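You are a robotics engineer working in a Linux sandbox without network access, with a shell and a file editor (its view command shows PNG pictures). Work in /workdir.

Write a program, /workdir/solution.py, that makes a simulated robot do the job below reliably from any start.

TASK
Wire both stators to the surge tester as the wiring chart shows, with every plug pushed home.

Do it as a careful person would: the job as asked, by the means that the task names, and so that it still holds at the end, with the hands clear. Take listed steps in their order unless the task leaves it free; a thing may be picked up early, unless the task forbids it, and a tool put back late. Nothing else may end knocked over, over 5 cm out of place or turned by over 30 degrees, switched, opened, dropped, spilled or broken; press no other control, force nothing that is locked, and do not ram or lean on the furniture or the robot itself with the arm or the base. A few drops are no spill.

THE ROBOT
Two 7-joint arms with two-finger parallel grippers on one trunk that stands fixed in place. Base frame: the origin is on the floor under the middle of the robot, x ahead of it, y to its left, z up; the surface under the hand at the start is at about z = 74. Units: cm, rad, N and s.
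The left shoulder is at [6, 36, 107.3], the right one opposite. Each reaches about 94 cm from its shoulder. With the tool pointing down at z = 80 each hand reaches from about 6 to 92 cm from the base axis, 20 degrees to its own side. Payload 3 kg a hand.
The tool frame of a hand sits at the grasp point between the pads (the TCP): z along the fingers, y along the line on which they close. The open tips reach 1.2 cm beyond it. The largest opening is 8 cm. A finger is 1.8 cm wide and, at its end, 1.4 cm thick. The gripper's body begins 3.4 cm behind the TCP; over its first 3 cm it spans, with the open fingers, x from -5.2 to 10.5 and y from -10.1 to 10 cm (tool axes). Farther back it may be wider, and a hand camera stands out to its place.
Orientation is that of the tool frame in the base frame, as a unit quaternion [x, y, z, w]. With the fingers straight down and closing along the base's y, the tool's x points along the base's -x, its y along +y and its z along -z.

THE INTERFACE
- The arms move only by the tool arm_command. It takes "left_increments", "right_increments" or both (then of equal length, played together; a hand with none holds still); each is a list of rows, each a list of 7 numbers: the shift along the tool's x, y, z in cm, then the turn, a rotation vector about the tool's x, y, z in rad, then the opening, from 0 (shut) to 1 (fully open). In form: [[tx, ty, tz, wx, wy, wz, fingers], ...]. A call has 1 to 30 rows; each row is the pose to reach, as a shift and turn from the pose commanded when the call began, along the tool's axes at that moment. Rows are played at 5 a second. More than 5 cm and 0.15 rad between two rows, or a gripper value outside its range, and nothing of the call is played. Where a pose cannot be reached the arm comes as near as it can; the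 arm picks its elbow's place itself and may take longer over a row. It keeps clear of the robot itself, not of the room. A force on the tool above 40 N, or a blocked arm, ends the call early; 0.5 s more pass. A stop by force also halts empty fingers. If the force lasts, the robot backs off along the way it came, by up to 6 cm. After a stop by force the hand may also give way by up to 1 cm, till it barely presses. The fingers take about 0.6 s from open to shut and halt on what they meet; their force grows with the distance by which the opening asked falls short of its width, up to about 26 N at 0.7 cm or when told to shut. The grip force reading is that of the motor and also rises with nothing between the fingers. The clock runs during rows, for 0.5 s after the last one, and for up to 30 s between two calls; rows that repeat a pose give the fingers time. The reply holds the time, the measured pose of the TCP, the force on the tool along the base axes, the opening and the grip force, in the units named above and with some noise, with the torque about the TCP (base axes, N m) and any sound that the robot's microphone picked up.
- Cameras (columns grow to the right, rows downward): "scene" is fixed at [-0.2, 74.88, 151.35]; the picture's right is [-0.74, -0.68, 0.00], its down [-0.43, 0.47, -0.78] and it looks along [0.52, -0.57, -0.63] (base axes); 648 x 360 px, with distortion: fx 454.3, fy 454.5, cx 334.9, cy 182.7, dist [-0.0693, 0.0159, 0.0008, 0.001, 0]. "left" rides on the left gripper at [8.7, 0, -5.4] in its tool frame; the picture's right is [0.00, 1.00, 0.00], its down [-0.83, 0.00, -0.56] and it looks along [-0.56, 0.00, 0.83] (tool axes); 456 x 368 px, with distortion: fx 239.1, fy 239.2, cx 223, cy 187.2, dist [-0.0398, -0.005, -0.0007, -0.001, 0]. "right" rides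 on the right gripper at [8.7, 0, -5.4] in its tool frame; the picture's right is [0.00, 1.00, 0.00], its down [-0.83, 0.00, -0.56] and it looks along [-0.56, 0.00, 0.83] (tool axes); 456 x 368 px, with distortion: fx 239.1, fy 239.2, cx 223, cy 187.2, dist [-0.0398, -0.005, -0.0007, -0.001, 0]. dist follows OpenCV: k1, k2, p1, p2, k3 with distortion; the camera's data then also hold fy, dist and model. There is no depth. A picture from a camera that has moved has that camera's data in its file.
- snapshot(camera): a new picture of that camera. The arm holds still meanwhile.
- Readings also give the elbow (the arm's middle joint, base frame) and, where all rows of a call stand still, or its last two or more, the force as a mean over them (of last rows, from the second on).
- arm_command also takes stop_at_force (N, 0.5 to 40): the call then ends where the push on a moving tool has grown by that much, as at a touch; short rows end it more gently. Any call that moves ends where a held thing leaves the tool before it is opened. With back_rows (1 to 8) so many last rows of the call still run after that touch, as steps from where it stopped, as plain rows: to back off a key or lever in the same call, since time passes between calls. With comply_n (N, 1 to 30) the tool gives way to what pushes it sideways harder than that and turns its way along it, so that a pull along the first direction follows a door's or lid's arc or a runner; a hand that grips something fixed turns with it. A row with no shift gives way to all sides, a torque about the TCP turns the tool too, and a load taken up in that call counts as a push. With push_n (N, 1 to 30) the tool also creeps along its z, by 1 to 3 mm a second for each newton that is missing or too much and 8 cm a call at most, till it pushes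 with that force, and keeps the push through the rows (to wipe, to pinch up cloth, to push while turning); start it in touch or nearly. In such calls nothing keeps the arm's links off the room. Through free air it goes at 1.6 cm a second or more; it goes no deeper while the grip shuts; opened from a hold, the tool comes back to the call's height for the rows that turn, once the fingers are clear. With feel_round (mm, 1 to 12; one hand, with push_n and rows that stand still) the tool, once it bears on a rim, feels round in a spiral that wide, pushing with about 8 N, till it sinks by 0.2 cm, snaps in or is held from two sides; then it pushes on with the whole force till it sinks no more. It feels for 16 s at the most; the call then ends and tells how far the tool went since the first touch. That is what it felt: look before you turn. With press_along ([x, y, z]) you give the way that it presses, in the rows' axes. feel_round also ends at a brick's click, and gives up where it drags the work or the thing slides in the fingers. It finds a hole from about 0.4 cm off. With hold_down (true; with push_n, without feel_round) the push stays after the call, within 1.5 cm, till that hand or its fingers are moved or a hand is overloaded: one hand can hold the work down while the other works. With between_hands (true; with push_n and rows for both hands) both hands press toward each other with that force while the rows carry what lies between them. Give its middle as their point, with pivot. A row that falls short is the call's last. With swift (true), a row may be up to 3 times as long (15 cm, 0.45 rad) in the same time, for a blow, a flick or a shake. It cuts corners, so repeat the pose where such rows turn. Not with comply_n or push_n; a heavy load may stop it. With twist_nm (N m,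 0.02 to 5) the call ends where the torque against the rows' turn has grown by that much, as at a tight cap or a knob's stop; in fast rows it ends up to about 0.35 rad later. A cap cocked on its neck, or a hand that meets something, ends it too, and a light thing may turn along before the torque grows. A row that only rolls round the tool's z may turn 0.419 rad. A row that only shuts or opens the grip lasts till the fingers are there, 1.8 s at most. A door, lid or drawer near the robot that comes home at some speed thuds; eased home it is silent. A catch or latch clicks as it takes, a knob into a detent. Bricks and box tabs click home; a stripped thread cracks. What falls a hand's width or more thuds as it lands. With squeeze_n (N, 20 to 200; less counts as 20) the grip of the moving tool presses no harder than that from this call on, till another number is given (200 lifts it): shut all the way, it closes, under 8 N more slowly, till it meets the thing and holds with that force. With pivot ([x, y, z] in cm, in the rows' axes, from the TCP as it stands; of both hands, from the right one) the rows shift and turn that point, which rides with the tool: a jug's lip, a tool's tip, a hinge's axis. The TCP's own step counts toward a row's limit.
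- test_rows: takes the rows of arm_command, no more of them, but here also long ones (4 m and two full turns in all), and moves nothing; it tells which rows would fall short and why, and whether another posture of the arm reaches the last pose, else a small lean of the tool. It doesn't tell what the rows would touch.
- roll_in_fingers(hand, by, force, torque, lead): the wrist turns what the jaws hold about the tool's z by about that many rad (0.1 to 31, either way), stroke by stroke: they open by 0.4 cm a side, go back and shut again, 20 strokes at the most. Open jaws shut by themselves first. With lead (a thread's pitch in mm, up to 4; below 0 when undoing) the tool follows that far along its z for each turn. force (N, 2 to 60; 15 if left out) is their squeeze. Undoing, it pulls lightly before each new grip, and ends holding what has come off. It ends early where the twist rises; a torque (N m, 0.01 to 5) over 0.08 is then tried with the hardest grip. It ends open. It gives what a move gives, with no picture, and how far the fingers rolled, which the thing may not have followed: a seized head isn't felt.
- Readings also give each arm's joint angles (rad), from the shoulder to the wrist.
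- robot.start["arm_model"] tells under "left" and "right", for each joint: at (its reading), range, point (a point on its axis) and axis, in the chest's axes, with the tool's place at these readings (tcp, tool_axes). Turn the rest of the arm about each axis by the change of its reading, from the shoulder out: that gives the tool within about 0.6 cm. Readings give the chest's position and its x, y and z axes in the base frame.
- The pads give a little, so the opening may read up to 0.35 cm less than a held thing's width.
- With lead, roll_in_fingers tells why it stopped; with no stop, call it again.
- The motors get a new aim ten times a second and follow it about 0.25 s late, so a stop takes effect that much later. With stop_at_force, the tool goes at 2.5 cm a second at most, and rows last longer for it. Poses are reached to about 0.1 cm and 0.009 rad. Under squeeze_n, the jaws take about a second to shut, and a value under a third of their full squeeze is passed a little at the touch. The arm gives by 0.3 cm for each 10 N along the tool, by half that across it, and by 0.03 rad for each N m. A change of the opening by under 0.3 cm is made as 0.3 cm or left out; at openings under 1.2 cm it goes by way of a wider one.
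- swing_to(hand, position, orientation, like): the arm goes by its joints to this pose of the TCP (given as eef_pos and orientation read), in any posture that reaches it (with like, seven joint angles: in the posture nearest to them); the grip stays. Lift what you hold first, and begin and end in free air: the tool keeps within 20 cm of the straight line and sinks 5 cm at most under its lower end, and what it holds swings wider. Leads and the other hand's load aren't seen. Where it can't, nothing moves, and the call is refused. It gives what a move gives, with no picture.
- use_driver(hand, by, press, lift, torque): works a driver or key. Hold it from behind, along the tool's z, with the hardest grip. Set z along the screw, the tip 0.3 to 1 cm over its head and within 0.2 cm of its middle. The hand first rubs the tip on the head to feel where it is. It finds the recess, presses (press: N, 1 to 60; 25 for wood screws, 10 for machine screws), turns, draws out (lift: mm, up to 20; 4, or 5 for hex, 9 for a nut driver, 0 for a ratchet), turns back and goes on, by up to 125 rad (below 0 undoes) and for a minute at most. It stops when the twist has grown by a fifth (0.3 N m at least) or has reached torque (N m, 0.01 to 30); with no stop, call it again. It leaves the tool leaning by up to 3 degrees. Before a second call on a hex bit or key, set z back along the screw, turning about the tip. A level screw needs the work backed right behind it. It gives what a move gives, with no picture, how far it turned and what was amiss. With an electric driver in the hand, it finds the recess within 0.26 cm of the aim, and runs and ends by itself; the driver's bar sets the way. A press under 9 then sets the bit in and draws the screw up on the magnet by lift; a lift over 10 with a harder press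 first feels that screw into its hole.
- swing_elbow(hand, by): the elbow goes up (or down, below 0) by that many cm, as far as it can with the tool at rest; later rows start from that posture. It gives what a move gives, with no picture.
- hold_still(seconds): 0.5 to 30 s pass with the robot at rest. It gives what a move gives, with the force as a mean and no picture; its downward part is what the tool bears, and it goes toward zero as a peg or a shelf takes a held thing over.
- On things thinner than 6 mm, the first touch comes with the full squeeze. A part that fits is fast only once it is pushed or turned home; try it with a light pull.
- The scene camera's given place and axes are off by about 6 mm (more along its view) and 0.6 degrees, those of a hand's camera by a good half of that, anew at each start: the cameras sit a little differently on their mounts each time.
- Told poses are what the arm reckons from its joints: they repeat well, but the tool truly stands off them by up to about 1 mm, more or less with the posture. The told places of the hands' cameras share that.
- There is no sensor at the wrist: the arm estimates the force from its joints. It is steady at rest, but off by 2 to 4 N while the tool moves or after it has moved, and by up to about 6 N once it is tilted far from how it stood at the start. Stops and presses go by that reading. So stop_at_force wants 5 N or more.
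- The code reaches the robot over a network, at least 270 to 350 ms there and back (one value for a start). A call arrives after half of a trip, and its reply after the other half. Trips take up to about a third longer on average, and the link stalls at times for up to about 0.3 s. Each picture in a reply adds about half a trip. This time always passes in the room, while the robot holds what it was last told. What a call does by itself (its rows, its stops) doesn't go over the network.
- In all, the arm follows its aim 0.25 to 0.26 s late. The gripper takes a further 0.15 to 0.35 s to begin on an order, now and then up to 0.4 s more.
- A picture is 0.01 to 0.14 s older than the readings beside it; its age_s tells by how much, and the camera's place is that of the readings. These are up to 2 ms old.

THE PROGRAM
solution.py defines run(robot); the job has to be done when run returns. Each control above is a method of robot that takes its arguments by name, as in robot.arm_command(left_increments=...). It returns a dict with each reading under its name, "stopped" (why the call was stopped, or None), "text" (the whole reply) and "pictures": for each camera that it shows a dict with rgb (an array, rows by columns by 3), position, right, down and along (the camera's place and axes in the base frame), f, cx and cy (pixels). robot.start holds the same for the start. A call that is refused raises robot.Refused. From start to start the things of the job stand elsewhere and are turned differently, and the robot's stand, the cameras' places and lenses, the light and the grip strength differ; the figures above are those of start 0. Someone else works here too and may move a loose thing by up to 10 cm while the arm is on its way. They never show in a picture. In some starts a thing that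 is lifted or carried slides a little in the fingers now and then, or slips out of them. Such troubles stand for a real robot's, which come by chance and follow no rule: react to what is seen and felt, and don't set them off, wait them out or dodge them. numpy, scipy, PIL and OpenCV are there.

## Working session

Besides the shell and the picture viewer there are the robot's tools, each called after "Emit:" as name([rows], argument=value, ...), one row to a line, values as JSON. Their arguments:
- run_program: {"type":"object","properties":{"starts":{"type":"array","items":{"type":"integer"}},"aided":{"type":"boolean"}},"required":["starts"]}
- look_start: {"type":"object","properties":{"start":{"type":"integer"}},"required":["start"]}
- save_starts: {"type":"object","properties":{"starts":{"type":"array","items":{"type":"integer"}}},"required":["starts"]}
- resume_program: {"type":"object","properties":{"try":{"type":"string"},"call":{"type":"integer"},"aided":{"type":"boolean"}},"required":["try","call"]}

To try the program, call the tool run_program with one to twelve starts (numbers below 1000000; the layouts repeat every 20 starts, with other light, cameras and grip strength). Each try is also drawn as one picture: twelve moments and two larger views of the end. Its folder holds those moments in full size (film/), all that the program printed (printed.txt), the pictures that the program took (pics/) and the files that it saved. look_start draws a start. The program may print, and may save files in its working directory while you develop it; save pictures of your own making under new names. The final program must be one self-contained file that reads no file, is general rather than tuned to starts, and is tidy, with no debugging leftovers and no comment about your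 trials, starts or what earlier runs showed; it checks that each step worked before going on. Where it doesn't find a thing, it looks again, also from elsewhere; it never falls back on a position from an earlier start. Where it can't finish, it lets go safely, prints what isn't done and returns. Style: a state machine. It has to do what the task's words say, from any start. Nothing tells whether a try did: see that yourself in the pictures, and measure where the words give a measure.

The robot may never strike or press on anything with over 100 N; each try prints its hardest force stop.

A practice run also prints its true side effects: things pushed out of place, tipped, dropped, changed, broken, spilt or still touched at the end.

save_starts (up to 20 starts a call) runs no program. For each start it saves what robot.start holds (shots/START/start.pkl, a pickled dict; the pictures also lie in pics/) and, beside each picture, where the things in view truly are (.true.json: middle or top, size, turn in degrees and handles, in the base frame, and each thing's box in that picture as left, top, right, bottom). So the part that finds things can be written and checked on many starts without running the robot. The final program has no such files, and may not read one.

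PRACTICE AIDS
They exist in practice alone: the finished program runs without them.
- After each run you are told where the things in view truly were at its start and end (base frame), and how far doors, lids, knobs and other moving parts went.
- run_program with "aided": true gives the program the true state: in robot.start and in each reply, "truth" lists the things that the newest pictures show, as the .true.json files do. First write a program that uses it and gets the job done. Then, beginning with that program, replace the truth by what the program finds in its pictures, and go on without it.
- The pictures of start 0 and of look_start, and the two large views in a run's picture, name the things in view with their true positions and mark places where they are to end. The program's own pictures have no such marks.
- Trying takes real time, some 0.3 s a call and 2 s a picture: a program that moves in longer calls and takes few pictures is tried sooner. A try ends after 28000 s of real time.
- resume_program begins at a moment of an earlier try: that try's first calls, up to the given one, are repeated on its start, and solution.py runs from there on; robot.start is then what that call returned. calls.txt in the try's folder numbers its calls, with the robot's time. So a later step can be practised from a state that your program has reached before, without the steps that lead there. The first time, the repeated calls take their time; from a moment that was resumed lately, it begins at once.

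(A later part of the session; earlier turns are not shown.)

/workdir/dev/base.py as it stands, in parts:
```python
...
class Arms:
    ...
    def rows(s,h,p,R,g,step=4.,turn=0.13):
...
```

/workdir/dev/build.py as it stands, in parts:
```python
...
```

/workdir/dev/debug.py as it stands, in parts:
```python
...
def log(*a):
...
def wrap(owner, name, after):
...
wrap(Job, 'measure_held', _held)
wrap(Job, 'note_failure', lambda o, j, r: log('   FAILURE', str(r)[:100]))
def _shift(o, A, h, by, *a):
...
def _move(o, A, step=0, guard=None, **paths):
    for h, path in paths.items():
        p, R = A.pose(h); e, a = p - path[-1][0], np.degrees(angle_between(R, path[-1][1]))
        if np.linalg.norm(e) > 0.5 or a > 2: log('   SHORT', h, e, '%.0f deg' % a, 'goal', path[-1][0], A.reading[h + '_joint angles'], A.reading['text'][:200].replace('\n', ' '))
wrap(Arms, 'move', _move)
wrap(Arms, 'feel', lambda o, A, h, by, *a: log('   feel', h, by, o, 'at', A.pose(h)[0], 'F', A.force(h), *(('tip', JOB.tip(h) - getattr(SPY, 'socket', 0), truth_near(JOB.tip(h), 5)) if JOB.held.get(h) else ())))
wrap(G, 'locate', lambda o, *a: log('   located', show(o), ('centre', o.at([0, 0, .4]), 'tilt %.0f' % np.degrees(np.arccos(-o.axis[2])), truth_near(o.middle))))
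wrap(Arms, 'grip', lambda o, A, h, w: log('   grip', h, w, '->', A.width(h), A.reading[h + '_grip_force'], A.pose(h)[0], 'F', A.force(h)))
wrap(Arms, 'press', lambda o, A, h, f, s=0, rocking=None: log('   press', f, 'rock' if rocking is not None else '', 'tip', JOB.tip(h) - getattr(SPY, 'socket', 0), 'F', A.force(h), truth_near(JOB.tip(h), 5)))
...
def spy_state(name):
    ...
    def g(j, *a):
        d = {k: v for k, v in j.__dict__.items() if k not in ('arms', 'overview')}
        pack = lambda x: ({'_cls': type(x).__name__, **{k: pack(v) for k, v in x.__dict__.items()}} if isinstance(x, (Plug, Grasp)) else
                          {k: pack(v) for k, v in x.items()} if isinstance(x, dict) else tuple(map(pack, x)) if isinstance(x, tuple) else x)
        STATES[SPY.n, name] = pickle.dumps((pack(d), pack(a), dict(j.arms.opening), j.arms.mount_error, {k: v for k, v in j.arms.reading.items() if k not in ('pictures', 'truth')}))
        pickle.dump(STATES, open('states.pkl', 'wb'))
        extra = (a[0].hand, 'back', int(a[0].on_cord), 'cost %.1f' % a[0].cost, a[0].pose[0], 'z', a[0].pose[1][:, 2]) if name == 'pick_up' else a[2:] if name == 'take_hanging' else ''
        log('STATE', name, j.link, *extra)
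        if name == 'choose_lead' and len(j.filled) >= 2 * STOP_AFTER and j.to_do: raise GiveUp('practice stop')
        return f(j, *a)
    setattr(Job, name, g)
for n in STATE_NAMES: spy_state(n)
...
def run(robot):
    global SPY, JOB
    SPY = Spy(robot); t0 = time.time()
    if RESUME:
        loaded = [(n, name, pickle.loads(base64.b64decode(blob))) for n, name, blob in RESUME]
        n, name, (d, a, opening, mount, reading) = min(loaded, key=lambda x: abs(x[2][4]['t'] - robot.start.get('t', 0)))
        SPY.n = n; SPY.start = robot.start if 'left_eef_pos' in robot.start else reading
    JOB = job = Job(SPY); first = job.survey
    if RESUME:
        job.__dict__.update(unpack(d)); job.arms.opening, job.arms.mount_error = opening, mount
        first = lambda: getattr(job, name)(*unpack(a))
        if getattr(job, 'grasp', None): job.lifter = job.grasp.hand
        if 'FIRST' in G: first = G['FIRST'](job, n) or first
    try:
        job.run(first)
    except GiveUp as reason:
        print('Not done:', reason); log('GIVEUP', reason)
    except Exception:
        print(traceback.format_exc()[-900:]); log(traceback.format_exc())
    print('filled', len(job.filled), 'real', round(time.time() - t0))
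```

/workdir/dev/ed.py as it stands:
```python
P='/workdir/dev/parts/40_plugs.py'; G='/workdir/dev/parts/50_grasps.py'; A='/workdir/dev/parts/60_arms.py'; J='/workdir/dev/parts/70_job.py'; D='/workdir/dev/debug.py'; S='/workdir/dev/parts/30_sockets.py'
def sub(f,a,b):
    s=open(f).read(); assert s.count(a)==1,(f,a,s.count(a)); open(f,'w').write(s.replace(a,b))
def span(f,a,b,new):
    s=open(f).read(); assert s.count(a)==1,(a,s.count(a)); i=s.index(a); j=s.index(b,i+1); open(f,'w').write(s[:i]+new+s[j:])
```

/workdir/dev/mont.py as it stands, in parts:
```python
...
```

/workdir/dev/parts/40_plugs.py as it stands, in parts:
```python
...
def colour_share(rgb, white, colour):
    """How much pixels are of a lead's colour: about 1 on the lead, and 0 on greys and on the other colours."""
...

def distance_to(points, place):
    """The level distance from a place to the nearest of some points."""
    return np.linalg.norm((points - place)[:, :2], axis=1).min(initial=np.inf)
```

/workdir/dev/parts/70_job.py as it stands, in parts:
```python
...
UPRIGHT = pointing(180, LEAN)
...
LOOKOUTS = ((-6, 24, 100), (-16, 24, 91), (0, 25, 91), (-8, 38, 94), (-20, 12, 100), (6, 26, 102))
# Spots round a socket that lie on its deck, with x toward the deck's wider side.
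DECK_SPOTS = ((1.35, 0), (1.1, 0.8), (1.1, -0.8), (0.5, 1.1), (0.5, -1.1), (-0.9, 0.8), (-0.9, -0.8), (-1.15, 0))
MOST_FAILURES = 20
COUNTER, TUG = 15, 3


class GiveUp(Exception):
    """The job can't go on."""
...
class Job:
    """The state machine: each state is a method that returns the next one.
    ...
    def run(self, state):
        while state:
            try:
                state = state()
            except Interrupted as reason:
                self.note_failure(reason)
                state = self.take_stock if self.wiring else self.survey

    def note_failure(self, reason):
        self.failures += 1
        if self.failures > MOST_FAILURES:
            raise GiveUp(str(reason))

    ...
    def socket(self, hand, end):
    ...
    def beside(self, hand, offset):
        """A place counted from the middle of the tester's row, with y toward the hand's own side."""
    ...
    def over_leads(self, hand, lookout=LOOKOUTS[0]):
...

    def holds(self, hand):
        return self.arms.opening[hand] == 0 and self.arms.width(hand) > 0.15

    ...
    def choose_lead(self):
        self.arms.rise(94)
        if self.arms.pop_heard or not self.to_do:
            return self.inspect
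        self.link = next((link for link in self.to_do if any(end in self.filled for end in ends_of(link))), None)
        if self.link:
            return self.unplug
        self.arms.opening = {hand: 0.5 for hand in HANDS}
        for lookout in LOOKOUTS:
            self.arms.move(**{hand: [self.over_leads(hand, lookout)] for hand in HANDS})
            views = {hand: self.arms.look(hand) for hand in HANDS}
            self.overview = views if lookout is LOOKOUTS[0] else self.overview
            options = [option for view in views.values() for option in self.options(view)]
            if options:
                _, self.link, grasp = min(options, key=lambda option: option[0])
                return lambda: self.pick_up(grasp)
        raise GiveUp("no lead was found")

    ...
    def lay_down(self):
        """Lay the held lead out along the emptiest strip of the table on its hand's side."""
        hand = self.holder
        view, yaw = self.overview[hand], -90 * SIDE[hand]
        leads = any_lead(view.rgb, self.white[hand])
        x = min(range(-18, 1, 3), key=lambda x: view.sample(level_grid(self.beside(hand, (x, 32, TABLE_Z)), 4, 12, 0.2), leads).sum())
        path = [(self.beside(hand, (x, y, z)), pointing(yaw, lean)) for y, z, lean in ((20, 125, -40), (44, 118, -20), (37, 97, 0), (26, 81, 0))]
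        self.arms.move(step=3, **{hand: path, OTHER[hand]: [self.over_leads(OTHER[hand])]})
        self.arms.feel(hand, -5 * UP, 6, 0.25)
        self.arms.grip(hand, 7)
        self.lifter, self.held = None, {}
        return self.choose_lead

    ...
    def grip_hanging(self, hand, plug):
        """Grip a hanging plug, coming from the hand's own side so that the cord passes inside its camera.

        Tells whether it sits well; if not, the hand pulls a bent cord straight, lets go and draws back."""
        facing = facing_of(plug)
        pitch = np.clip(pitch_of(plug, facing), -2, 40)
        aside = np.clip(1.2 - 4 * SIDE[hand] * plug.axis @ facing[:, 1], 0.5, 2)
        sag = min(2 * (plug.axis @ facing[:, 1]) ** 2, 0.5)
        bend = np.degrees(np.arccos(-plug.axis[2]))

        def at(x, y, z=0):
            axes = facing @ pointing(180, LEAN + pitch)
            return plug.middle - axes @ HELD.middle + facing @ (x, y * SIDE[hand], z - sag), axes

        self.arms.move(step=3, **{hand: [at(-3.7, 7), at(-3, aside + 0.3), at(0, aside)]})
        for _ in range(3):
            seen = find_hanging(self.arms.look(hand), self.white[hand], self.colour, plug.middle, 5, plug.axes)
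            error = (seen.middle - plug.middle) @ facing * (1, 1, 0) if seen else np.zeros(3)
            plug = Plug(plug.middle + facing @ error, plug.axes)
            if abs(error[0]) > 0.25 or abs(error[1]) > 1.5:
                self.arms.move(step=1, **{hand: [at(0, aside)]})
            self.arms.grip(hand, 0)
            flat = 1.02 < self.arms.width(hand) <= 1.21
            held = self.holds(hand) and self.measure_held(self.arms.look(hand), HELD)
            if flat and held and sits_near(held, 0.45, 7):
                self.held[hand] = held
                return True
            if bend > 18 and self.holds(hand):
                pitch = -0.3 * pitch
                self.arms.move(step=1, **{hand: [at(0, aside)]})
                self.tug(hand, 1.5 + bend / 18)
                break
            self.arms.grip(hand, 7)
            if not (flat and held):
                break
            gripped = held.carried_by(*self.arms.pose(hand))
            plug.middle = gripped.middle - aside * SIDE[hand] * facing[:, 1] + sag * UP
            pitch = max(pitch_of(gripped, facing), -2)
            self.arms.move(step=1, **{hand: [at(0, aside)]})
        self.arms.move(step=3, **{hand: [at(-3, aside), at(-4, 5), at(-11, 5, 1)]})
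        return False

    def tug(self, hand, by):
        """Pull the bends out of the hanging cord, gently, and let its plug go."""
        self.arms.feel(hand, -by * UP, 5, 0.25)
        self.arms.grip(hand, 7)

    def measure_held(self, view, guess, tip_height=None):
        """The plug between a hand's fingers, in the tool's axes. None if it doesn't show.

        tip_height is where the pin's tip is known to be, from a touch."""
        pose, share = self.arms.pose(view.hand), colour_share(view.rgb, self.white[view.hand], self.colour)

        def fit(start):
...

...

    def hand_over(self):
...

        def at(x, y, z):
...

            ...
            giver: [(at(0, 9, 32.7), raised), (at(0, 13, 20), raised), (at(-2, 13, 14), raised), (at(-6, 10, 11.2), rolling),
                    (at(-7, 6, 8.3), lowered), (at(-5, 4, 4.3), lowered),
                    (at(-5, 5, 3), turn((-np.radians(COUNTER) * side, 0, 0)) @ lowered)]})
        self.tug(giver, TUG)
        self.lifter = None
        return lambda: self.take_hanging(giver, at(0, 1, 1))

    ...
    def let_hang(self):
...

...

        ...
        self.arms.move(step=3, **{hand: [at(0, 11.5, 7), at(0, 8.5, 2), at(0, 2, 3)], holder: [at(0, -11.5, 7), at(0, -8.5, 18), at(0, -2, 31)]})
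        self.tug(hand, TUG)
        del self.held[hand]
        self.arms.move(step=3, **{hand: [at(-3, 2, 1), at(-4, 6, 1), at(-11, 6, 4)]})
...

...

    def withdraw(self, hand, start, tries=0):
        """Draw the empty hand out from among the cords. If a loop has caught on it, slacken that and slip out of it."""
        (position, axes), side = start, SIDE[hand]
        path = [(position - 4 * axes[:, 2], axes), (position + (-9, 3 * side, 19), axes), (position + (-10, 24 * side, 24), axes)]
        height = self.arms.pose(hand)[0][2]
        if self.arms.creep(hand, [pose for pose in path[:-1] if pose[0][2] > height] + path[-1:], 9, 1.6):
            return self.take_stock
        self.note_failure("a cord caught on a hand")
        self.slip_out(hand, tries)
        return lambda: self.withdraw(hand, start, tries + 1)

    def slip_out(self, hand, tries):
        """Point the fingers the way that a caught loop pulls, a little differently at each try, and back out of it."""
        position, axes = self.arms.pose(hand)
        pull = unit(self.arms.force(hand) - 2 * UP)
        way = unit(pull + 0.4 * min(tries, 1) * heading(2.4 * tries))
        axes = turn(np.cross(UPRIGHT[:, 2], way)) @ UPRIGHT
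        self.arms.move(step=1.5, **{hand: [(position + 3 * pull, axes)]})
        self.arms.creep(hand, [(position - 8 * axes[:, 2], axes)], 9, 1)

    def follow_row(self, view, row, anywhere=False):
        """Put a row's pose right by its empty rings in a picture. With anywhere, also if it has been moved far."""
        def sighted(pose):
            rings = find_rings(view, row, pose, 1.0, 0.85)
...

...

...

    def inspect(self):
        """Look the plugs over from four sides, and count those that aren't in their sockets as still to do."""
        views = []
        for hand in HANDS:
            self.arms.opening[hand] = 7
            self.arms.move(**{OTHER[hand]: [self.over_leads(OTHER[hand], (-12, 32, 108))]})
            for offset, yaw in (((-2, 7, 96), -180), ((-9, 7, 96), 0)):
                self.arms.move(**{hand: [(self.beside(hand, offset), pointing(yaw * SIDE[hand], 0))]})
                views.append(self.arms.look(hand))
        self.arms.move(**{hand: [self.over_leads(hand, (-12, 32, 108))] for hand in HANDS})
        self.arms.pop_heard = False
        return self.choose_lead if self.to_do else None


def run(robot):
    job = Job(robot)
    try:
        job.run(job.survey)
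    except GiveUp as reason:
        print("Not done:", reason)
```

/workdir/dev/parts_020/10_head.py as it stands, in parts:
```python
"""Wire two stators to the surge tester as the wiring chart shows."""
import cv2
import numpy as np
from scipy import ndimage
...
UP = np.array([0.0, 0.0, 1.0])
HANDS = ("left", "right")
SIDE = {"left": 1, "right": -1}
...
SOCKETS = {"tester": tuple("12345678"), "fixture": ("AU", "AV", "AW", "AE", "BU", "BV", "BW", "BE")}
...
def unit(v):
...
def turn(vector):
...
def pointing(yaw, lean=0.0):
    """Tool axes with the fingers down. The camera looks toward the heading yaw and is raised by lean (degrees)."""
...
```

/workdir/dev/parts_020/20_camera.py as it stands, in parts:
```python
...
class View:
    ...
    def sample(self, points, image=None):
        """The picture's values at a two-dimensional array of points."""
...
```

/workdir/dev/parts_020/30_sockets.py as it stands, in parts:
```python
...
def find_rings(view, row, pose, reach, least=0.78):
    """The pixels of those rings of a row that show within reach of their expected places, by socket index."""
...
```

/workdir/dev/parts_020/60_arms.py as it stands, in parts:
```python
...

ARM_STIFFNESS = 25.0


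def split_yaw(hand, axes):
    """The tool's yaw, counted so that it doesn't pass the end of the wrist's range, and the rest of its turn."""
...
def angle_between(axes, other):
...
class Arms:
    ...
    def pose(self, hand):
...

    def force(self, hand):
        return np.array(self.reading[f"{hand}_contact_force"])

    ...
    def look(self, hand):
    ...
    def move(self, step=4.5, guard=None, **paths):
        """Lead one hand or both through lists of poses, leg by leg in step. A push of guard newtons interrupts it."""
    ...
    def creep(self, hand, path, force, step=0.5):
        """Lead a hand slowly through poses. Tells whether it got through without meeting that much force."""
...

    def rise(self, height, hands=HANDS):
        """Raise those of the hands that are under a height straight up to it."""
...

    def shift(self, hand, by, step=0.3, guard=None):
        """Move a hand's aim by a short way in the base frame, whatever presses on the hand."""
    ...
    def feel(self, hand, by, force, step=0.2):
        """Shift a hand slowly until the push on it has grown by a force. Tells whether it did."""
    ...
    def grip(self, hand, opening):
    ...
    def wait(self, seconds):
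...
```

```bash
cd /workdir/dev; cp -r parts parts_022; python3 - <<'E'
from ed import *
sub(J,'COUNTER, TUG = 15, 3\n','')
sub(J,'''(at(-7, 6, 8.3), lowered), (at(-5, 4, 4.3), lowered),
                    (at(-5, 5, 3), turn((-np.radians(COUNTER) * side, 0, 0)) @ lowered)]})
        self.tug(giver, TUG)
''','''(at(-7, 6, 8.3), lowered), (at(-5, 4, 4.3), lowered)]})
        self.arms.grip(giver, 7)
''')
sub(J,'        self.tug(hand, TUG)\n','        self.arms.grip(hand, 7)\n')
span(J,'    def tug(self','    def measure_held','')
sub(J,'''            if bend > 18 and self.holds(hand):
                pitch = -0.3 * pitch
                self.arms.move(step=1, **{hand: [at(0, aside)]})
                self.tug(hand, 1.5 + bend / 18)
                break
            self.arms.grip(hand, 7)
            if not (flat and held):
                break
''','''            if bend > 32 and self.holds(hand):
                pitch, flat = -0.3 * pitch, False
                self.arms.move(step=1, **{hand: [at(0, aside)]})
                self.arms.feel(hand, -(1.5 + bend / 18) * UP, 5, 0.25)
            self.arms.grip(hand, 7)
            if not (flat and held):
                break
''')
sub(J,'''        self.arms.move(step=3, **{hand: [at(-3.7, 7), at(-3, aside + 0.3), at(0, aside)]})
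''','''        way_in = [at(-3.7, 7), at(-3, aside + 0.3), at(0, aside)]
        self.arms.move(step=3, **{hand: way_in})
        if not self.arms.is_at(hand, way_in[-1]):
            self.arms.move(step=3, **{hand: [at(-4, 7), at(-10, 24, 8)]})
            self.arms.unwind(hand, at(-10, 24, 8))
            self.arms.move(step=3, **{hand: way_in})
''')
sub(J,'if not, the hand pulls a bent cord straight, lets go','if not, the hand pulls a kinked cord straight, lets go')
sub(J,'''        self.arms.opening = {hand: 0.5 for hand in HANDS}
        for lookout''','''        self.arms.opening = {hand: 0.5 for hand in HANDS}
        self.park()
        for lookout''')
sub(J,'''    def holds(self, hand):''','''    def park(self):
        """Take both empty hands up and to their sides, and bring the arms back into an easy posture."""
        self.arms.move(**{hand: [self.over_leads(hand, PARKING)] for hand in HANDS})
        for hand in HANDS:
            self.arms.unwind(hand, self.over_leads(hand, PARKING))

    def holds(self, hand):''')
sub(J,'# Spots round a socket','PARKING = (-12, 32, 108)\n# Spots round a socket')
sub(A,'''    def rise(self''','''    def unwind(self, hand, pose):
        """Swing an arm by its joints to a pose in free air, in the posture that is nearest to the easy one."""
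        with suppress(self.robot.Refused):
            self.reading = self.robot.swing_to(hand=hand, position=pose[0].tolist(), like=EASY_POSTURE,
                                               orientation=Rotation.from_matrix(pose[1]).as_quat().tolist())

    def rise(self''')
sub(A,'''    def force(self''','''    def is_at(self, hand, pose):
        position, axes = self.pose(hand)
        return np.linalg.norm(position - pose[0]) < 0.5 and angle_between(axes, pose[1]) < 0.05

    def force(self''')
sub(A,'ARM_STIFFNESS = 25.0\n','''ARM_STIFFNESS = 25.0
# Joint angles with the elbow up and the wrist well away from the ends of its range.
EASY_POSTURE = [0.4, -0.1, 0.0, 2.2, -0.4, 0.9, -1.7]
''')
sub('parts/10_head.py','import cv2\n','from contextlib import suppress\n\nimport cv2\n')
span(J,'    def withdraw(self','    def follow_row','''    def withdraw(self, hand, start, tries=0):
        """Draw the empty hand up from among the cords, feeling whether a loop has caught on it, and take it aside."""
        (position, axes), side = start, SIDE[hand]
        upward = [(position - 4 * axes[:, 2], axes), (position + (-10, 3 * side, 23), axes)]
        if self.arms.creep(hand, upward[-1:] if tries else upward, 9, 1.6):
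            self.arms.move(**{hand: [(position + (-9, 22 * side, 25), axes)]})
            return self.take_stock
        self.note_failure("a cord caught on a hand")
        self.slip_out(hand, tries)
        return lambda: self.withdraw(hand, start, tries + 1)

    def slip_out(self, hand, tries):
        """Feel which way a caught loop pulls, go that way to slacken it, and back the fingers out of it."""
        self.arms.shift(hand, 0.5 * UP, 0.25)
        self.arms.wait(0.5)
        position, pull = self.arms.pose(hand)[0], self.arms.force(hand) * (1, 1, 0)
        way = turn(0.8 * np.sin(2.4 * tries) * UP) @ pull / max(np.linalg.norm(pull), 3)
        axes = turn(np.cross(UPRIGHT[:, 2], unit(0.7 * way - UP))) @ UPRIGHT
        self.arms.shift(hand, 0.5 * way - 1.5 * UP, 0.5)
        self.arms.creep(hand, [(position + 5 * way - 2 * UP, axes)], 9, 1)
        self.arms.creep(hand, [(self.arms.pose(hand)[0] - 9 * axes[:, 2], axes)], 9, 1)

''')
span(J,'    def inspect(self','def run(robot)','''    def inspect(self):
        """Look the sockets over from four sides, and count those that don't hold their plugs as still to do."""
        views = []
        self.park()
        for hand in HANDS:
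            self.arms.opening[hand] = 7
            for offset, yaw in (((-9, 6, 103), 0), ((0, 6, 103), -180)):
                self.arms.move(**{hand: [(self.beside(hand, offset), pointing(yaw * SIDE[hand], 0))]})
                views.append(self.arms.look(hand))
            self.arms.move(**{hand: [self.over_leads(hand, PARKING)]})
        empty = {(row, k) for view in views for row, pose in self.rows[view.hand].items()
                 for k in find_rings(view, row, pose, 0.6, 0.82)}
        for end, colour in list(self.filled.items()):
            shown = max(plug_shown(view, self.white[view.hand], colour, self.socket(view.hand, end)) for view in views)
            if end in empty or shown < 0.5:
                del self.filled[end]
                self.note_failure("a plug has come out")
        self.arms.pop_heard = False
        return self.choose_lead if self.to_do else None

    def let_go(self):
        """Set what the hands still hold down on the tester, and take them clear of it."""
        holders = [hand for hand in HANDS if self.holds(hand)]
        for hand in HANDS if self.wiring else ():
            with suppress(Interrupted):
                self.arms.creep(hand, [self.over_leads(hand, PARKING)] * (hand not in holders), 12, 1)
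        with suppress(Interrupted):
            self.arms.move(2, 12, **{hand: [(self.beside(hand, (-1, 11, 94)), UPRIGHT)] for hand in holders})
            for hand in holders:
                self.arms.feel(hand, -12 * UP, 6, 0.4)
        for hand in holders:
            with suppress(Interrupted):
                self.arms.grip(hand, 7)
                self.arms.feel(hand, 20 * UP, 9, 1)


''')
span(J,'def run(robot)','ZZZ' if 0 else 'print("Not done:", reason)','''def run(robot):
    job = Job(robot)
    try:
        job.run(job.survey)
    except GiveUp as reason:
        job.let_go()
        left = [f"{SOCKETS['tester'][k]} to {SOCKETS['fixture'][j]}" for k, j, _ in job.to_do]
        ''')
sub(J,'print("Not done:", reason)','''print(f"Not wired: {', '.join(left) or 'any of the leads'}, because {reason}.")''')
sub(P,'def distance_to(','''def plug_shown(view, white, colour, socket):
    """The part of a plug's body that shows in its colour, if it stands in a socket."""
    across = unit(np.cross(socket - view.position, UP))
    body = socket + np.linspace(1.6, 2.7, 8)[:, None, None] * UP + np.linspace(-0.35, 0.35, 5)[:, None] * across
    return (colour_share(view.sample(body), white, colour) > 0.3).mean()


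def distance_to(''')
E
grep -n "def let_go" -A18 parts/70_job.py
```

```text
644:    def let_go(self):
645-        """Set what the hands still hold down on the tester, and take them clear of it."""
646-        holders = [hand for hand in HANDS if self.holds(hand)]
647-        for hand in HANDS if self.wiring else ():
648-            with suppress(Interrupted):
649-                self.arms.creep(hand, [self.over_leads(hand, PARKING)] * (hand not in holders), 12, 1)
650-        with suppress(Interrupted):
651-            self.arms.move(2, 12, **{hand: [(self.beside(hand, (-1, 11, 94)), UPRIGHT)] for hand in holders})
652-            for hand in holders:
653-                self.arms.feel(hand, -12 * UP, 6, 0.4)
654-        for hand in holders:
655-            with suppress(Interrupted):
656-                self.arms.grip(hand, 7)
657-                self.arms.feel(hand, 20 * UP, 9, 1)
658-
659-
660-def run(robot):
661-    job = Job(robot)
662-    try:
```

```bash
cd /workdir/dev; python3 - <<'E'
from ed import *
span(J,'    def let_go(self','def run(robot)','''    def let_go(self):
        """Set what the hands still hold down on the tester, and take them clear of it."""
        holders = [hand for hand in HANDS if self.holds(hand)]
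        places = {hand: self.beside(hand, (-1, 11, 94) if hand in holders else PARKING) for hand in HANDS}
        with suppress(Interrupted):
            self.arms.move(step=2, guard=12, **{hand: [(place, UPRIGHT)] for hand, place in places.items()})
        for hand in holders:
            with suppress(Interrupted):
                self.arms.feel(hand, -12 * UP, 6, 0.4)
            with suppress(Interrupted):
                self.arms.grip(hand, 7)
                self.arms.feel(hand, 20 * UP, 9, 1)


''')
sub(J,'''        job.let_go()
''','''        if job.wiring:
            job.let_go()
''')
sub(J,'''                self.note_failure(reason)
''','''                self.note_failure(reason, weight=4)
''')
sub(J,'''    def note_failure(self, reason):
        self.failures += 1
''','''    def note_failure(self, reason, weight=1):
        self.failures += weight
''')
sub(D,"wrap(Job, 'note_failure', lambda o, j, r: log(","wrap(Job, 'note_failure', lambda o, j, r, weight=1: log(")
sub(D,"        print('Not done:', reason); log('GIVEUP', reason)","        print('Not done:', reason); log('GIVEUP', reason)\n        if 'practice' not in str(reason): job.let_go()")
sub(D,"        return f(j, *a)\n","        if SPY.t > 2700 and name != 'let_go': raise GiveUp('too long')\n        return f(j, *a)\n")
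sub(D,"wrap(Arms, 'move', _move)","wrap(Arms, 'move', _move)\nwrap(Arms, 'unwind', lambda o, A, h, p: log('   unwound', h, A.reading[h + '_joint angles'], A.is_at(h, p)))\nwrap(Job, 'slip_out', lambda o, j, h, t: log('   slipped out', h, j.arms.pose(h)[0], j.arms.force(h)))\nwrap(Arms, 'wait', lambda o, A, s: log('   waited', A.force('left'), A.force('right')) if max(np.linalg.norm(A.force(h)) for h in HANDS) > 5 else None)")
sub(D,"A.reading['text'][:200].replace('\\n', ' '))","A.reading['text'].partition('as far as the arm can')[2][:90].replace('\\n', ' '))")
E
python3 build.py && python3 names.py
```

```text
unused local image in search_row
unused local poses in misfit
unused local row in misfit
unused local places in misfit
unused local ring in body_corners
unused local moved in misfit
unused local middle in locate
unused local shares in locate
unused local axis in locate
unused local around in free_part
unused local rgb in cords_around
unused local off_ring in cords_around
unused local turns in plan_grasp
unused local leg in move
unused local k in move
unused local local in shift
unused local view in measure_rows
unused local obstacles in lying_plugs
unused local yaw in lay_down
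unused local places in approach
unused local p in call
undefined SPY in log
undefined SPY in truth_near
undefined JOB in _shift
undefined SPY in _shift
undefined JOB in lambda
undefined SPY in lambda
undefined JOB in lambda
undefined SPY in lambda
undefined SPY in lambda
undefined SPY in lambda
undefined SPY in g
unused globals ['run', '_init']
unused members View []
unused members Plug []
unused members Obstacles []
unused members Grasp []
unused members Interrupted []
unused members Touched []
unused members Arms []
unused members GiveUp []
unused members Job []
unused members Spy []
```

Emit:
run_program(starts=[50,45,51,55])

```text
start 50: the program ran to its end; ended at 1647 s after 807 calls; force stops 0; side effects: none; picture: runs/023_start50/film.png
truly, at the start (base frame, cm): red test lead middle [40.4, 38.9, 74.3]; red plug middle [33.1, 29.6, 74.6], turned 61.0 degrees; red plug middle [35.1, 29.4, 74.6], turned 58.0 degrees; red test lead middle [50.9, -34.5, 74.3]; red plug middle [49.2, -23.1, 74.6], turned 91.0 degrees; red plug middle [53.2, -23.2, 74.6], turned 92.0 degrees; yellow test lead middle [41.2, -34.2, 74.4]; yellow plug middle [41.7, -22.5, 74.6], turned 0.0 degrees; yellow plug middle [45.5, -23.5, 74.6], turned 4.0 degrees; yellow test lead middle [59.6, 34.4, 74.3]; yellow plug middle [57.3, 23.1, 74.6], turned 94.0 degrees; yellow plug middle [61.3, 23.0, 74.6], turned 85.0 degrees; blue test lead middle [61.0, -36.6, 74.3]; blue plug middle [61.8, -25.0, 74.6], turned 69.0 degrees; blue plug middle [65.7, -26.0, 74.6], turned 81.0 degrees; blue test lead middle [42.8, 38.7, 74.5]
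truly, at the end (base frame, cm): red test lead middle [54.1, 1.4, 83.9]; red plug middle [45.2, -2.2, 81.1], turned 87.0 degrees; red plug middle [54.0, 9.6, 80.1], turned -91.0 degrees; red test lead middle [51.0, 18.2, 83.0]; red plug middle [44.5, 14.2, 81.1], turned 96.0 degrees; red plug middle [54.1, 13.4, 80.1], turned -87.0 degrees; yellow test lead middle [51.9, 12.8, 84.5]; yellow plug middle [44.7, 10.4, 81.1], turned 91.0 degrees; yellow plug middle [54.0, 5.8, 80.1], turned -88.0 degrees; yellow test lead middle [45.7, 2.3, 83.0]; yellow plug middle [53.9, 2.0, 80.1], turned -180.0 degrees; yellow plug middle [45.4, -5.9, 81.1], turned 91.0 degrees; blue test lead middle [44.8, -5.7, 83.6]; blue plug middle [45.6, -9.7, 81.1], turned -88.0 degrees; blue plug middle [53.8, -5.6, 80.1], turned 90.0 degrees; blue test lead middle [46.5, -1.1, 81.8]
filled 16 real 3040

start 45: the program ran to its end; ended at 1818 s after 872 calls; force stops 0; side effects: none; picture: runs/023_start45/film.png
truly, at the start (base frame, cm): red test lead middle [48.9, 32.6, 74.3]; red plug middle [44.0, 22.1, 74.6], turned 76.0 degrees; red plug middle [47.9, 21.1, 74.6], turned 79.0 degrees; red test lead middle [68.0, -39.1, 74.3]; red plug middle [64.0, -28.3, 74.6], turned 103.0 degrees; red plug middle [68.0, -27.6, 74.6], turned 103.0 degrees; yellow test lead middle [59.7, -32.8, 74.3]; yellow plug middle [55.9, -21.8, 74.6], turned 105.0 degrees; yellow plug middle [59.8, -21.2, 74.6], turned 95.0 degrees; yellow test lead middle [73.5, 33.3, 74.4]; yellow plug middle [75.5, 21.9, 74.6], turned -161.0 degrees; yellow plug middle [79.4, 23.3, 74.6], turned -161.0 degrees; blue test lead middle [77.9, -38.3, 74.3]; blue plug middle [73.0, -27.8, 74.6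], turned 98.0 degrees; blue plug middle [76.9, -26.8, 74.6], turned 110.0 degrees; blue test lead middle [63.6, 32.0, 74.3]
truly, at the end (base frame, cm): red test lead middle [60.6, 5.6, 82.5]; red plug middle [68.8, 9.0, 80.1], turned -90.0 degrees; red plug middle [60.4, -2.5, 81.1], turned 92.0 degrees; red test lead middle [66.8, 17.9, 83.5]; red plug middle [60.4, 13.9, 81.1], turned 99.0 degrees; red plug middle [69.0, 12.8, 80.1], turned -88.0 degrees; yellow test lead middle [60.1, 4.0, 82.4]; yellow plug middle [68.6, 5.2, 80.1], turned -89.0 degrees; yellow plug middle [60.4, 10.1, 81.1], turned 90.0 degrees; yellow test lead middle [67.7, -5.5, 82.7]; yellow plug middle [60.3, -6.3, 81.1], turned 87.0 degrees; yellow plug middle [68.5, 1.4, 80.1], turned -93.0 degrees; blue test lead middle [61.4, -0.3, 82.0]; blue plug middle [68.3, -2.3, 80.1], turned -93.0 degrees; blue plug middle [60.4, 6.3, 81.1], turned 81.0 degrees; blue test lead middle [60.4, -3.4, 83.6]
filled 16 real 3709

start 51: the program ran to its end; ended at 1737 s after 808 calls; force stops 0; side effects: none; picture: runs/023_start51/film.png
truly, at the start (base frame, cm): red test lead middle [55.8, 32.5, 74.4]; red plug middle [49.3, 23.0, 74.6], turned 15.0 degrees; red plug middle [52.7, 21.1, 74.6], turned -10.0 degrees; red test lead middle [69.2, -41.8, 74.3]; red plug middle [68.8, -30.3, 74.6], turned 85.0 degrees; red plug middle [72.7, -30.8, 74.6], turned 85.0 degrees; yellow test lead middle [60.7, -38.5, 74.3]; yellow plug middle [60.3, -26.9, 74.6], turned 88.0 degrees; yellow plug middle [64.3, -27.4, 74.6], turned 78.0 degrees; yellow test lead middle [83.7, 30.2, 74.3]; yellow plug middle [80.8, 19.0, 74.6], turned 90.0 degrees; yellow plug middle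 [84.8, 18.7, 74.6], turned 82.0 degrees; blue test lead middle [85.0, -39.0, 74.3]; blue plug middle [82.6, -27.7, 74.6], turned 85.0 degrees; blue plug middle [86.6, -27.5, 74.6], turned 97.0 degrees; blue test lead middle [60.8, 34.9, 74.3]
truly, at the end (base frame, cm): red test lead middle [65.7, 0.4, 82.7]; red plug middle [74.9, 4.1, 80.1], turned -89.0 degrees; red plug middle [65.4, -7.5, 81.1], turned 92.0 degrees; red test lead middle [69.0, 3.2, 81.9]; red plug middle [75.0, 7.9, 80.1], turned -87.0 degrees; red plug middle [65.4, 8.9, 81.1], turned 93.0 degrees; yellow test lead middle [66.4, -2.9, 82.9]; yellow plug middle [65.4, -11.3, 81.1], turned -89.0 degrees; yellow plug middle [74.6, -3.5, 80.1], turned 86.0 degrees; yellow test lead middle [65.8, 0.9, 82.8]; yellow plug middle [65.4, 5.1, 81.1], turned -92.0 degrees; yellow plug middle [74.7, 0.3, 80.1], turned 97.0 degrees; blue test lead middle [65.4, -11.4, 83.8]; blue plug middle [65.4, -15.1, 81.1], turned -89.0 degrees; blue plug middle [74.4, -11.1, 80.1], turned 89.0 degrees; blue test lead middle [65.7, -4.1, 83.6]
filled 16 real 3420

start 55: the program ran to its end; ended at 1936 s after 937 calls; force stops 0; side effects: none; picture: runs/023_start55/film.png
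truly, at the start (base frame, cm): red test lead middle [47.2, 28.6, 74.3]; red plug middle [46.7, 17.0, 74.6], turned 99.0 degrees; red plug middle [50.7, 17.5, 74.6], turned 101.0 degrees; red test lead middle [66.8, -49.1, 74.3]; red plug middle [63.4, -38.0, 74.6], turned 99.0 degrees; red plug middle [67.4, -37.5, 74.6], turned 100.0 degrees; yellow test lead middle [54.5, -45.4, 74.4]; yellow plug middle [55.2, -34.3, 74.6], turned -7.0 degrees; yellow plug middle [59.4, -34.5, 74.6], turned 2.0 degrees; yellow test lead middle [73.8, 26.9, 74.3]; yellow plug middle [72.4, 15.4, 74.6], turned 98.0 degrees; yellow plug middle [76.4, 15.6, 74.6], turned 90.0 degrees; blue test lead middle [74.4, -48.1, 74.3]; blue plug middle [70.9, -37.0, 74.6], turned 91.0 degrees; blue plug middle [74.9, -36.5, 74.6], turned 103.0 degrees; blue test lead middle [59.9, 24.3, 74.4]
truly, at the end (base frame, cm): red test lead middle [68.8, -9.0, 82.9]; red plug middle [60.4, -12.5, 81.1], turned 85.0 degrees; red plug middle [69.1, -0.5, 80.1], turned -91.0 degrees; red test lead middle [66.6, 8.5, 85.8]; red plug middle [60.4, 3.9, 81.1], turned 97.0 degrees; red plug middle [69.1, 3.3, 80.1], turned -87.0 degrees; yellow test lead middle [60.3, -12.1, 83.7]; yellow plug middle [69.0, -8.1, 80.1], turned -90.0 degrees; yellow plug middle [60.4, -16.3, 81.1], turned 91.0 degrees; yellow test lead middle [61.3, -5.4, 81.9]; yellow plug middle [60.4, 0.1, 81.1], turned -91.0 degrees; yellow plug middle [69.0, -4.3, 80.1], turned 100.0 degrees; blue test lead middle [68.1, -21.7, 82.8]; blue plug middle [69.0, -15.7, 80.1], turned 90.0 degrees; blue plug middle [60.4, -20.1, 81.1], turned -93.0 degrees; blue test lead middle [60.6, -8.3, 82.9]
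filled 16 real 3558
```

```bash
cd /workdir/dev; cp -r parts parts_023; for s in 50 45 51 55; do echo == $s; grep -E "FAILURE|GIVEUP|heard [^s]|STOPPED|Traceback|Error|SHORT|slipped|waited|STATE (draw_back|let_hang|lay_down|unplug|inspect)|unwound.*False|INSERT.*False" ../runs/023_start$s/log.txt | cut -c1-170; done
```

```text
== 50
125 257 STATE draw_back (1, 4, 'red')
127 263    FAILURE a plug could not be brought into the open
232 479    waited [-2.8  3.8  4.9] [ 0.2  0.6 -1.5]
240 489    waited [-0.6  3.7  5.4] [-0.3  0.9 -0.2]
315 652    waited [0.3 4.3 5.2] [ 0.8  0.7 -0.6]
317 654    waited [0.3 4.3 5.3] [ 0.8  0.7 -0.7]
338 680    waited [-0.2  3.5  5.9] [-0.1 -1.  -0.4]
419 861    waited [0.3 3.2 6.5] [ 1.7  0.9 -1.5]
421 863    waited [0.3 3.2 6.5] [ 1.7  0.9 -1.5]
423 866    waited [0.3 3.4 6.5] [ 1.6  0.8 -1.5]
425 869    waited [0.4 3.3 6.5] [ 1.6  0.8 -1.5]
427 872    waited [0.3 3.2 6.4] [ 1.6  0.9 -1.5]
429 876    waited [0.4 3.1 6.4] [ 1.6  0.9 -1.4]
437 886    waited [-0.7  3.   8.1] [ 0.3  0.1 -0.3]
456 920    SHORT left [-1.56  6.95 -0.72] 12 deg goal [ 62.13  -0.34 102.54] [-2.424, -0.414, 2.742, 1.663, -2.587, -0.574, -0.651] : row 4 (row 4: joint 6 at its end (1 
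457 921    SHORT left [-10.71 -16.89  -8.69] 11 deg goal [ 71.41  23.45 110.54] [-2.478, -0.419, 2.82, 1.635, -2.674, -0.579, -0.578] : row 1 (row 1: joint 3, 6 at its en
478 953    FAILURE the hanging plug could not be gripped
634 1280    waited [0.2 2.9 6.3] [-1.2  0.4 -1.8]
636 1283    waited [0.2 3.  6.3] [-1.2  0.5 -1.8]
638 1285    waited [0.1 2.9 6.3] [-1.1  0.4 -1.8]
640 1288    waited [0.2 2.9 6.2] [-1.2  0.5 -1.7]
642 1292    waited [0.2 2.9 6.2] [-1.1  0.5 -1.7]
650 1302    waited [-1.   3.9  6.5] [-0.6 -0.3  0.3]
793 1608 STATE inspect None
== 45
269 549    INSERT (2, 1, 'yellow') miss [0. 0. 0.] depth 0.01 False F [-2.5  0.1  5.1] None
288 584    INSERT (2, 1, 'yellow') miss [0. 0. 0.] depth 0.00 False F [-0.1  1.9  3.5] None
395 820    SHORT left [-0.02  0.11 -0.5 ] 1 deg goal [ 57.99   4.46 104.23] [-1.342, -0.255, 1.888, 2.164, 0.051, 0.578, -2.581] 
566 1155    FAILURE the hanging plug could not be gripped
597 1210    STOPPED stopped in row 2 (left hand): the force on the tool changed by as much as was asked; the c 9
597 1210    FAILURE a cord caught on a hand
601 1216    STOPPED stopped in row 4 (left hand): the force on the tool changed by as much as was asked; the c 9
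602 1221    SHORT left [ 0.17  0.34 -0.33] 1 deg goal [64.06 -6.02 88.4 ] [-1.794, -0.808, 2.419, 1.878, 0.44, 0.183, -2.658] 
602 1221    slipped out left [64.23 -5.68 88.07] [ 0.7 -1.3 -1.7]
719 1469    INSERT (6, 3, 'green') miss [0. 0. 0.] depth 1.71 False F [ 1.  -2.3  6.2] None
735 1501    INSERT (6, 3, 'green') miss [0. 0. 0.] depth 0.05 False F [-3.  -1.5 -0.2] None
755 1547    INSERT (6, 3, 'green') miss [0. 0. 0.] depth 1.73 False F [ 0.6 -2.3  4.6] None
789 1629    STOPPED stopped in row 6 (left hand): the force on the tool changed by as much as was asked; the c 10
839 1733    SHORT left [ 0.12  0.13 -0.54] 1 deg goal [ 57.3  -10.69 104.5 ] [-1.344, -0.7, 1.951, 1.81, 0.499, 0.737, -2.648] 
859 1778 STATE inspect None
== 51
57 119    FAILURE the hanging plug could not be gripped
105 218    SHORT right [ 0.   -0.09 -0.51] 1 deg goal [ 64.49   4.89 104.37] [-1.649, -0.593, 2.166, 1.77, 0.323, 0.661, -2.669] 
228 490    waited [-4.2 -2.5  2.8] [-2.7 -0.4  1.4]
356 750    FAILURE the hanging plug could not be gripped
386 816    SHORT left [ 0.25  0.27 -0.43] 1 deg goal [ 64.33  -0.47 104.36] [0.812, 0.302, -0.248, 1.883, -0.264, 0.611, -2.367] 
569 1212    SHORT left [ 0.71 -0.24 -2.01] 1 deg goal [ 63.97  -8.12 104.41] [0.946, 0.48, -0.3, 1.663, -0.241, 0.691, -2.281] : row 17 (row 17: the arm would meet the ot
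613 1306    waited [-3.3 -1.7  3.6] [-1.9 -0.2  0.9]
705 1504    waited [-0.8 -0.3  0.2] [-3.1 -3.8 -2.6]
754 1606    INSERT (7, 7, 'green') miss [0. 0. 0.] depth 0.01 False F [-4.   1.7  3.4] None
771 1639    INSERT (7, 7, 'green') miss [0. 0. 0.] depth -0.01 False F [-0.7 -0.7  4.1] None
792 1692    SHORT left [-0.06 -0.04 -0.57] 1 deg goal [ 54.72 -15.96 105.49] [1.138, 0.405, -0.295, 1.689, -0.344, 0.81, -2.053] 
794 1695 STATE inspect None
== 55
243 495    FAILURE the hanging plug could not be gripped
322 652    INSERT (2, 1, 'yellow') miss [0. 0. 0.] depth -0.01 False F [ 0.9 -1.2  1.6] None
339 684    INSERT (2, 1, 'yellow') miss [0. 0. 0.] depth -0.01 False F [-0.6 -0.5  1.5] None
358 719    INSERT (2, 1, 'yellow') miss [-0.22  0.    0.  ] depth 0.01 False F [ 0.  -0.7  1.5] None
461 943    SHORT left [ 0.09  0.23 -0.48] 1 deg goal [ 50.02  -4.57 105.48] [1.098, 0.052, -0.312, 2.157, -0.436, 0.677, -2.056] 
471 963    FAILURE a lead could not be picked up
480 978    FAILURE a lead could not be picked up
489 994    FAILURE a lead could not be picked up
500 1016    STOPPED stopped in row 6 (right hand): the force on the tool changed by as much as was asked; the  10
502 1019    FAILURE a lead could not be picked up
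513 1039    STOPPED stopped in row 6 (right hand): the force on the tool changed by as much as was asked; the  10
515 1042    FAILURE a lead could not be picked up
524 1058    FAILURE a lead could not be picked up
678 1387    SHORT left [ 2.6  -0.71 -6.58] 1 deg goal [ 58.54 -12.73 104.48] [0.998, 0.559, -0.267, 1.644, -0.257, 0.663, -2.173] : row 13 (row 13: the arm would meet the
799 1651    FAILURE a lead could not be picked up
848 1741    FAILURE the hanging plug could not be gripped
867 1769    FAILURE the hanging plug could not be gripped
903 1851    SHORT left [ 0.1  -0.21 -0.59] 1 deg goal [ 58.6   -5.08 104.47] [0.798, 0.265, -0.103, 1.895, -0.321, 0.712, -2.218] 
923 1896 STATE inspect None
```

View /workdir/runs/023_start55/film.png

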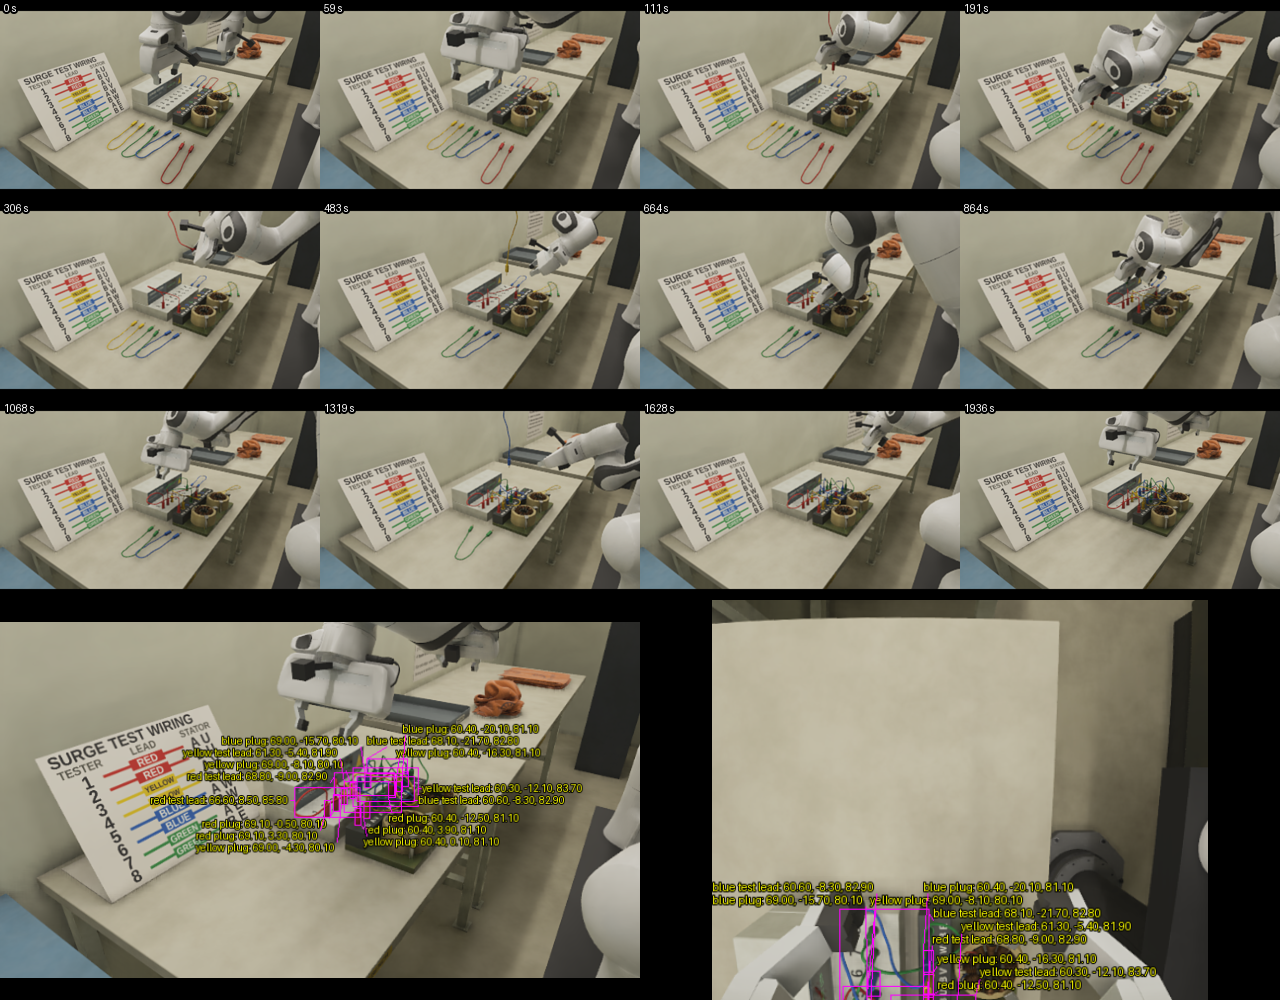

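```bash
cd /workdir/dev; awk '$1>=464 && $1<=536' ../runs/023_start55/log.txt | grep -v -E "unwound|free (left)" | cut -c1-170; awk '$1>=592 && $1<=605' ../runs/023_start45/log.txt | cut -c1-170
```

```text
468 957    pic c468_left
469 957    pic c469_right
469 957 STATE pick_up (3, 5, 'yellow') right back 1 cost 2.5 [ 53.76 -46.85  75.2 ] z [ 0.  0. -1.]
471 963    pic c471_right
471 963    FAILURE a lead could not be picked up
471 963 STATE choose_lead (3, 5, 'yellow')
477 972    pic c477_left
478 972    pic c478_right
478 972 STATE pick_up (3, 5, 'yellow') right back 1 cost 2.6 [ 51.09 -45.77  75.2 ] z [ 0.  0. -1.]
480 978    pic c480_right
480 978    FAILURE a lead could not be picked up
480 978 STATE choose_lead (3, 5, 'yellow')
486 987    pic c486_left
487 987    pic c487_right
487 987 STATE pick_up (3, 5, 'yellow') right back 1 cost 3.8 [ 53.99 -45.26  75.49] z [-0.06 -0.5  -0.87]
489 994    pic c489_right
489 994    FAILURE a lead could not be picked up
489 994 STATE choose_lead (3, 5, 'yellow')
495 1003    pic c495_left
496 1003    pic c496_right
496 1003 STATE pick_up (3, 5, 'yellow') right back 0 cost 4.2 [ 57.28 -34.46  75.4 ] z [ 0.  0. -1.]
498 1011    pic c498_right
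500 1016    STOPPED stopped in row 6 (right hand): the force on the tool changed by as much as was asked; the  10
501 1017    grip right 0 -> 0.0 22.6 [ 57.38 -34.38  76.44] F [-0.9 -0.1  2.4]
502 1019    grip right 2.7857142857142856 -> 2.82 0.2 [ 57.37 -34.38  76.44] F [-0.5  0.5  0.3]
502 1019    FAILURE a lead could not be picked up
502 1019 STATE choose_lead (3, 5, 'yellow')
508 1028    pic c508_left
509 1028    pic c509_right
509 1028 STATE pick_up (3, 5, 'yellow') right back 0 cost 2.2 [ 54.17 -33.94  75.4 ] z [ 0.  0. -1.]
511 1034    pic c511_right
513 1039    STOPPED stopped in row 6 (right hand): the force on the tool changed by as much as was asked; the  10
514 1040    grip right 0 -> 0.0 22.7 [ 54.36 -33.93  76.46] F [-0.5  0.4  1.1]
515 1042    grip right 2.1 -> 2.11 0.0 [ 54.36 -33.93  76.45] F [-0.7  0.2  0.5]
515 1042    FAILURE a lead could not be picked up
515 1042 STATE choose_lead (3, 5, 'yellow')
521 1051    pic c521_left
522 1051    pic c522_right
522 1051 STATE pick_up (3, 5, 'yellow') right back 1 cost 3.6 [ 51.72 -44.17  75.2 ] z [ 0.  0. -1.]
524 1058    pic c524_right
524 1058    FAILURE a lead could not be picked up
524 1058 STATE choose_lead (3, 5, 'yellow')
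530 1067    pic c530_left
531 1067    pic c531_right
531 1067 STATE pick_up (4, 2, 'blue') left back 0 cost 0.0 [55.86 13.8  75.4 ] z [ 0.  0. -1.]
533 1074    pic c533_left
536 1080    grip left 0 -> 1.12 29.1 [55.85 13.96 75.39] F [ 0.8 -2.1 -1.3]
536 1080 STATE hang_up (4, 2, 'blue')
592 1200    press 12  tip [ 0.04  0.05 -1.25] F [ 0.8  2.  10.7] None
593 1203    heard snap
593 1203    press 23  tip [ 0.05  0.01 -1.79] F [ 0.2  2.3 21.3] None
594 1205    press 23  tip [ 0.05  0.01 -1.79] F [-0.5  2.7 23. ] None
595 1207    INSERT (5, 6, 'blue') miss [0. 0. 0.] depth 1.79 True F [ 4.3 -2.2  5.4] None
596 1208    grip left 2.4 -> 2.42 0.0 [67.74 -6.1  81.43] F [1.  0.4 0.7]
596 1208 STATE withdraw (5, 6, 'blue')
597 1210    STOPPED stopped in row 2 (left hand): the force on the tool changed by as much as was asked; the c 9
597 1210    FAILURE a cord caught on a hand
601 1216    STOPPED stopped in row 4 (left hand): the force on the tool changed by as much as was asked; the c 9
602 1221    SHORT left [ 0.17  0.34 -0.33] 1 deg goal [64.06 -6.02 88.4 ] [-1.794, -0.808, 2.419, 1.878, 0.44, 0.183, -2.658] 
602 1221    slipped out left [64.23 -5.68 88.07] [ 0.7 -1.3 -1.7]
602 1221 STATE withdraw (5, 6, 'blue')
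604 1232 STATE take_stock (5, 6, 'blue')
605 1233 STATE plug_in (5, 6, 'blue')
```

```bash
cd /workdir/dev; python3 pics.py 023_start55 m.png 3 1.0 467 469 478 487 498 511 522 531 533
```

```text
['/workdir/runs/023_start55/pics/520_left.png', '/workdir/runs/023_start55/pics/521_right.png', '/workdir/runs/023_start55/pics/531_right.png', '/workdir/runs/023_start55/pics/540_right.png', '/workdir/runs/023_start55/pics/551_right.png', '/workdir/runs/023_start55/pics/565_right.png', '/workdir/runs/023_start55/pics/576_right.png', '/workdir/runs/023_start55/pics/586_right.png', '/workdir/runs/023_start55/pics/588_left.png']
```

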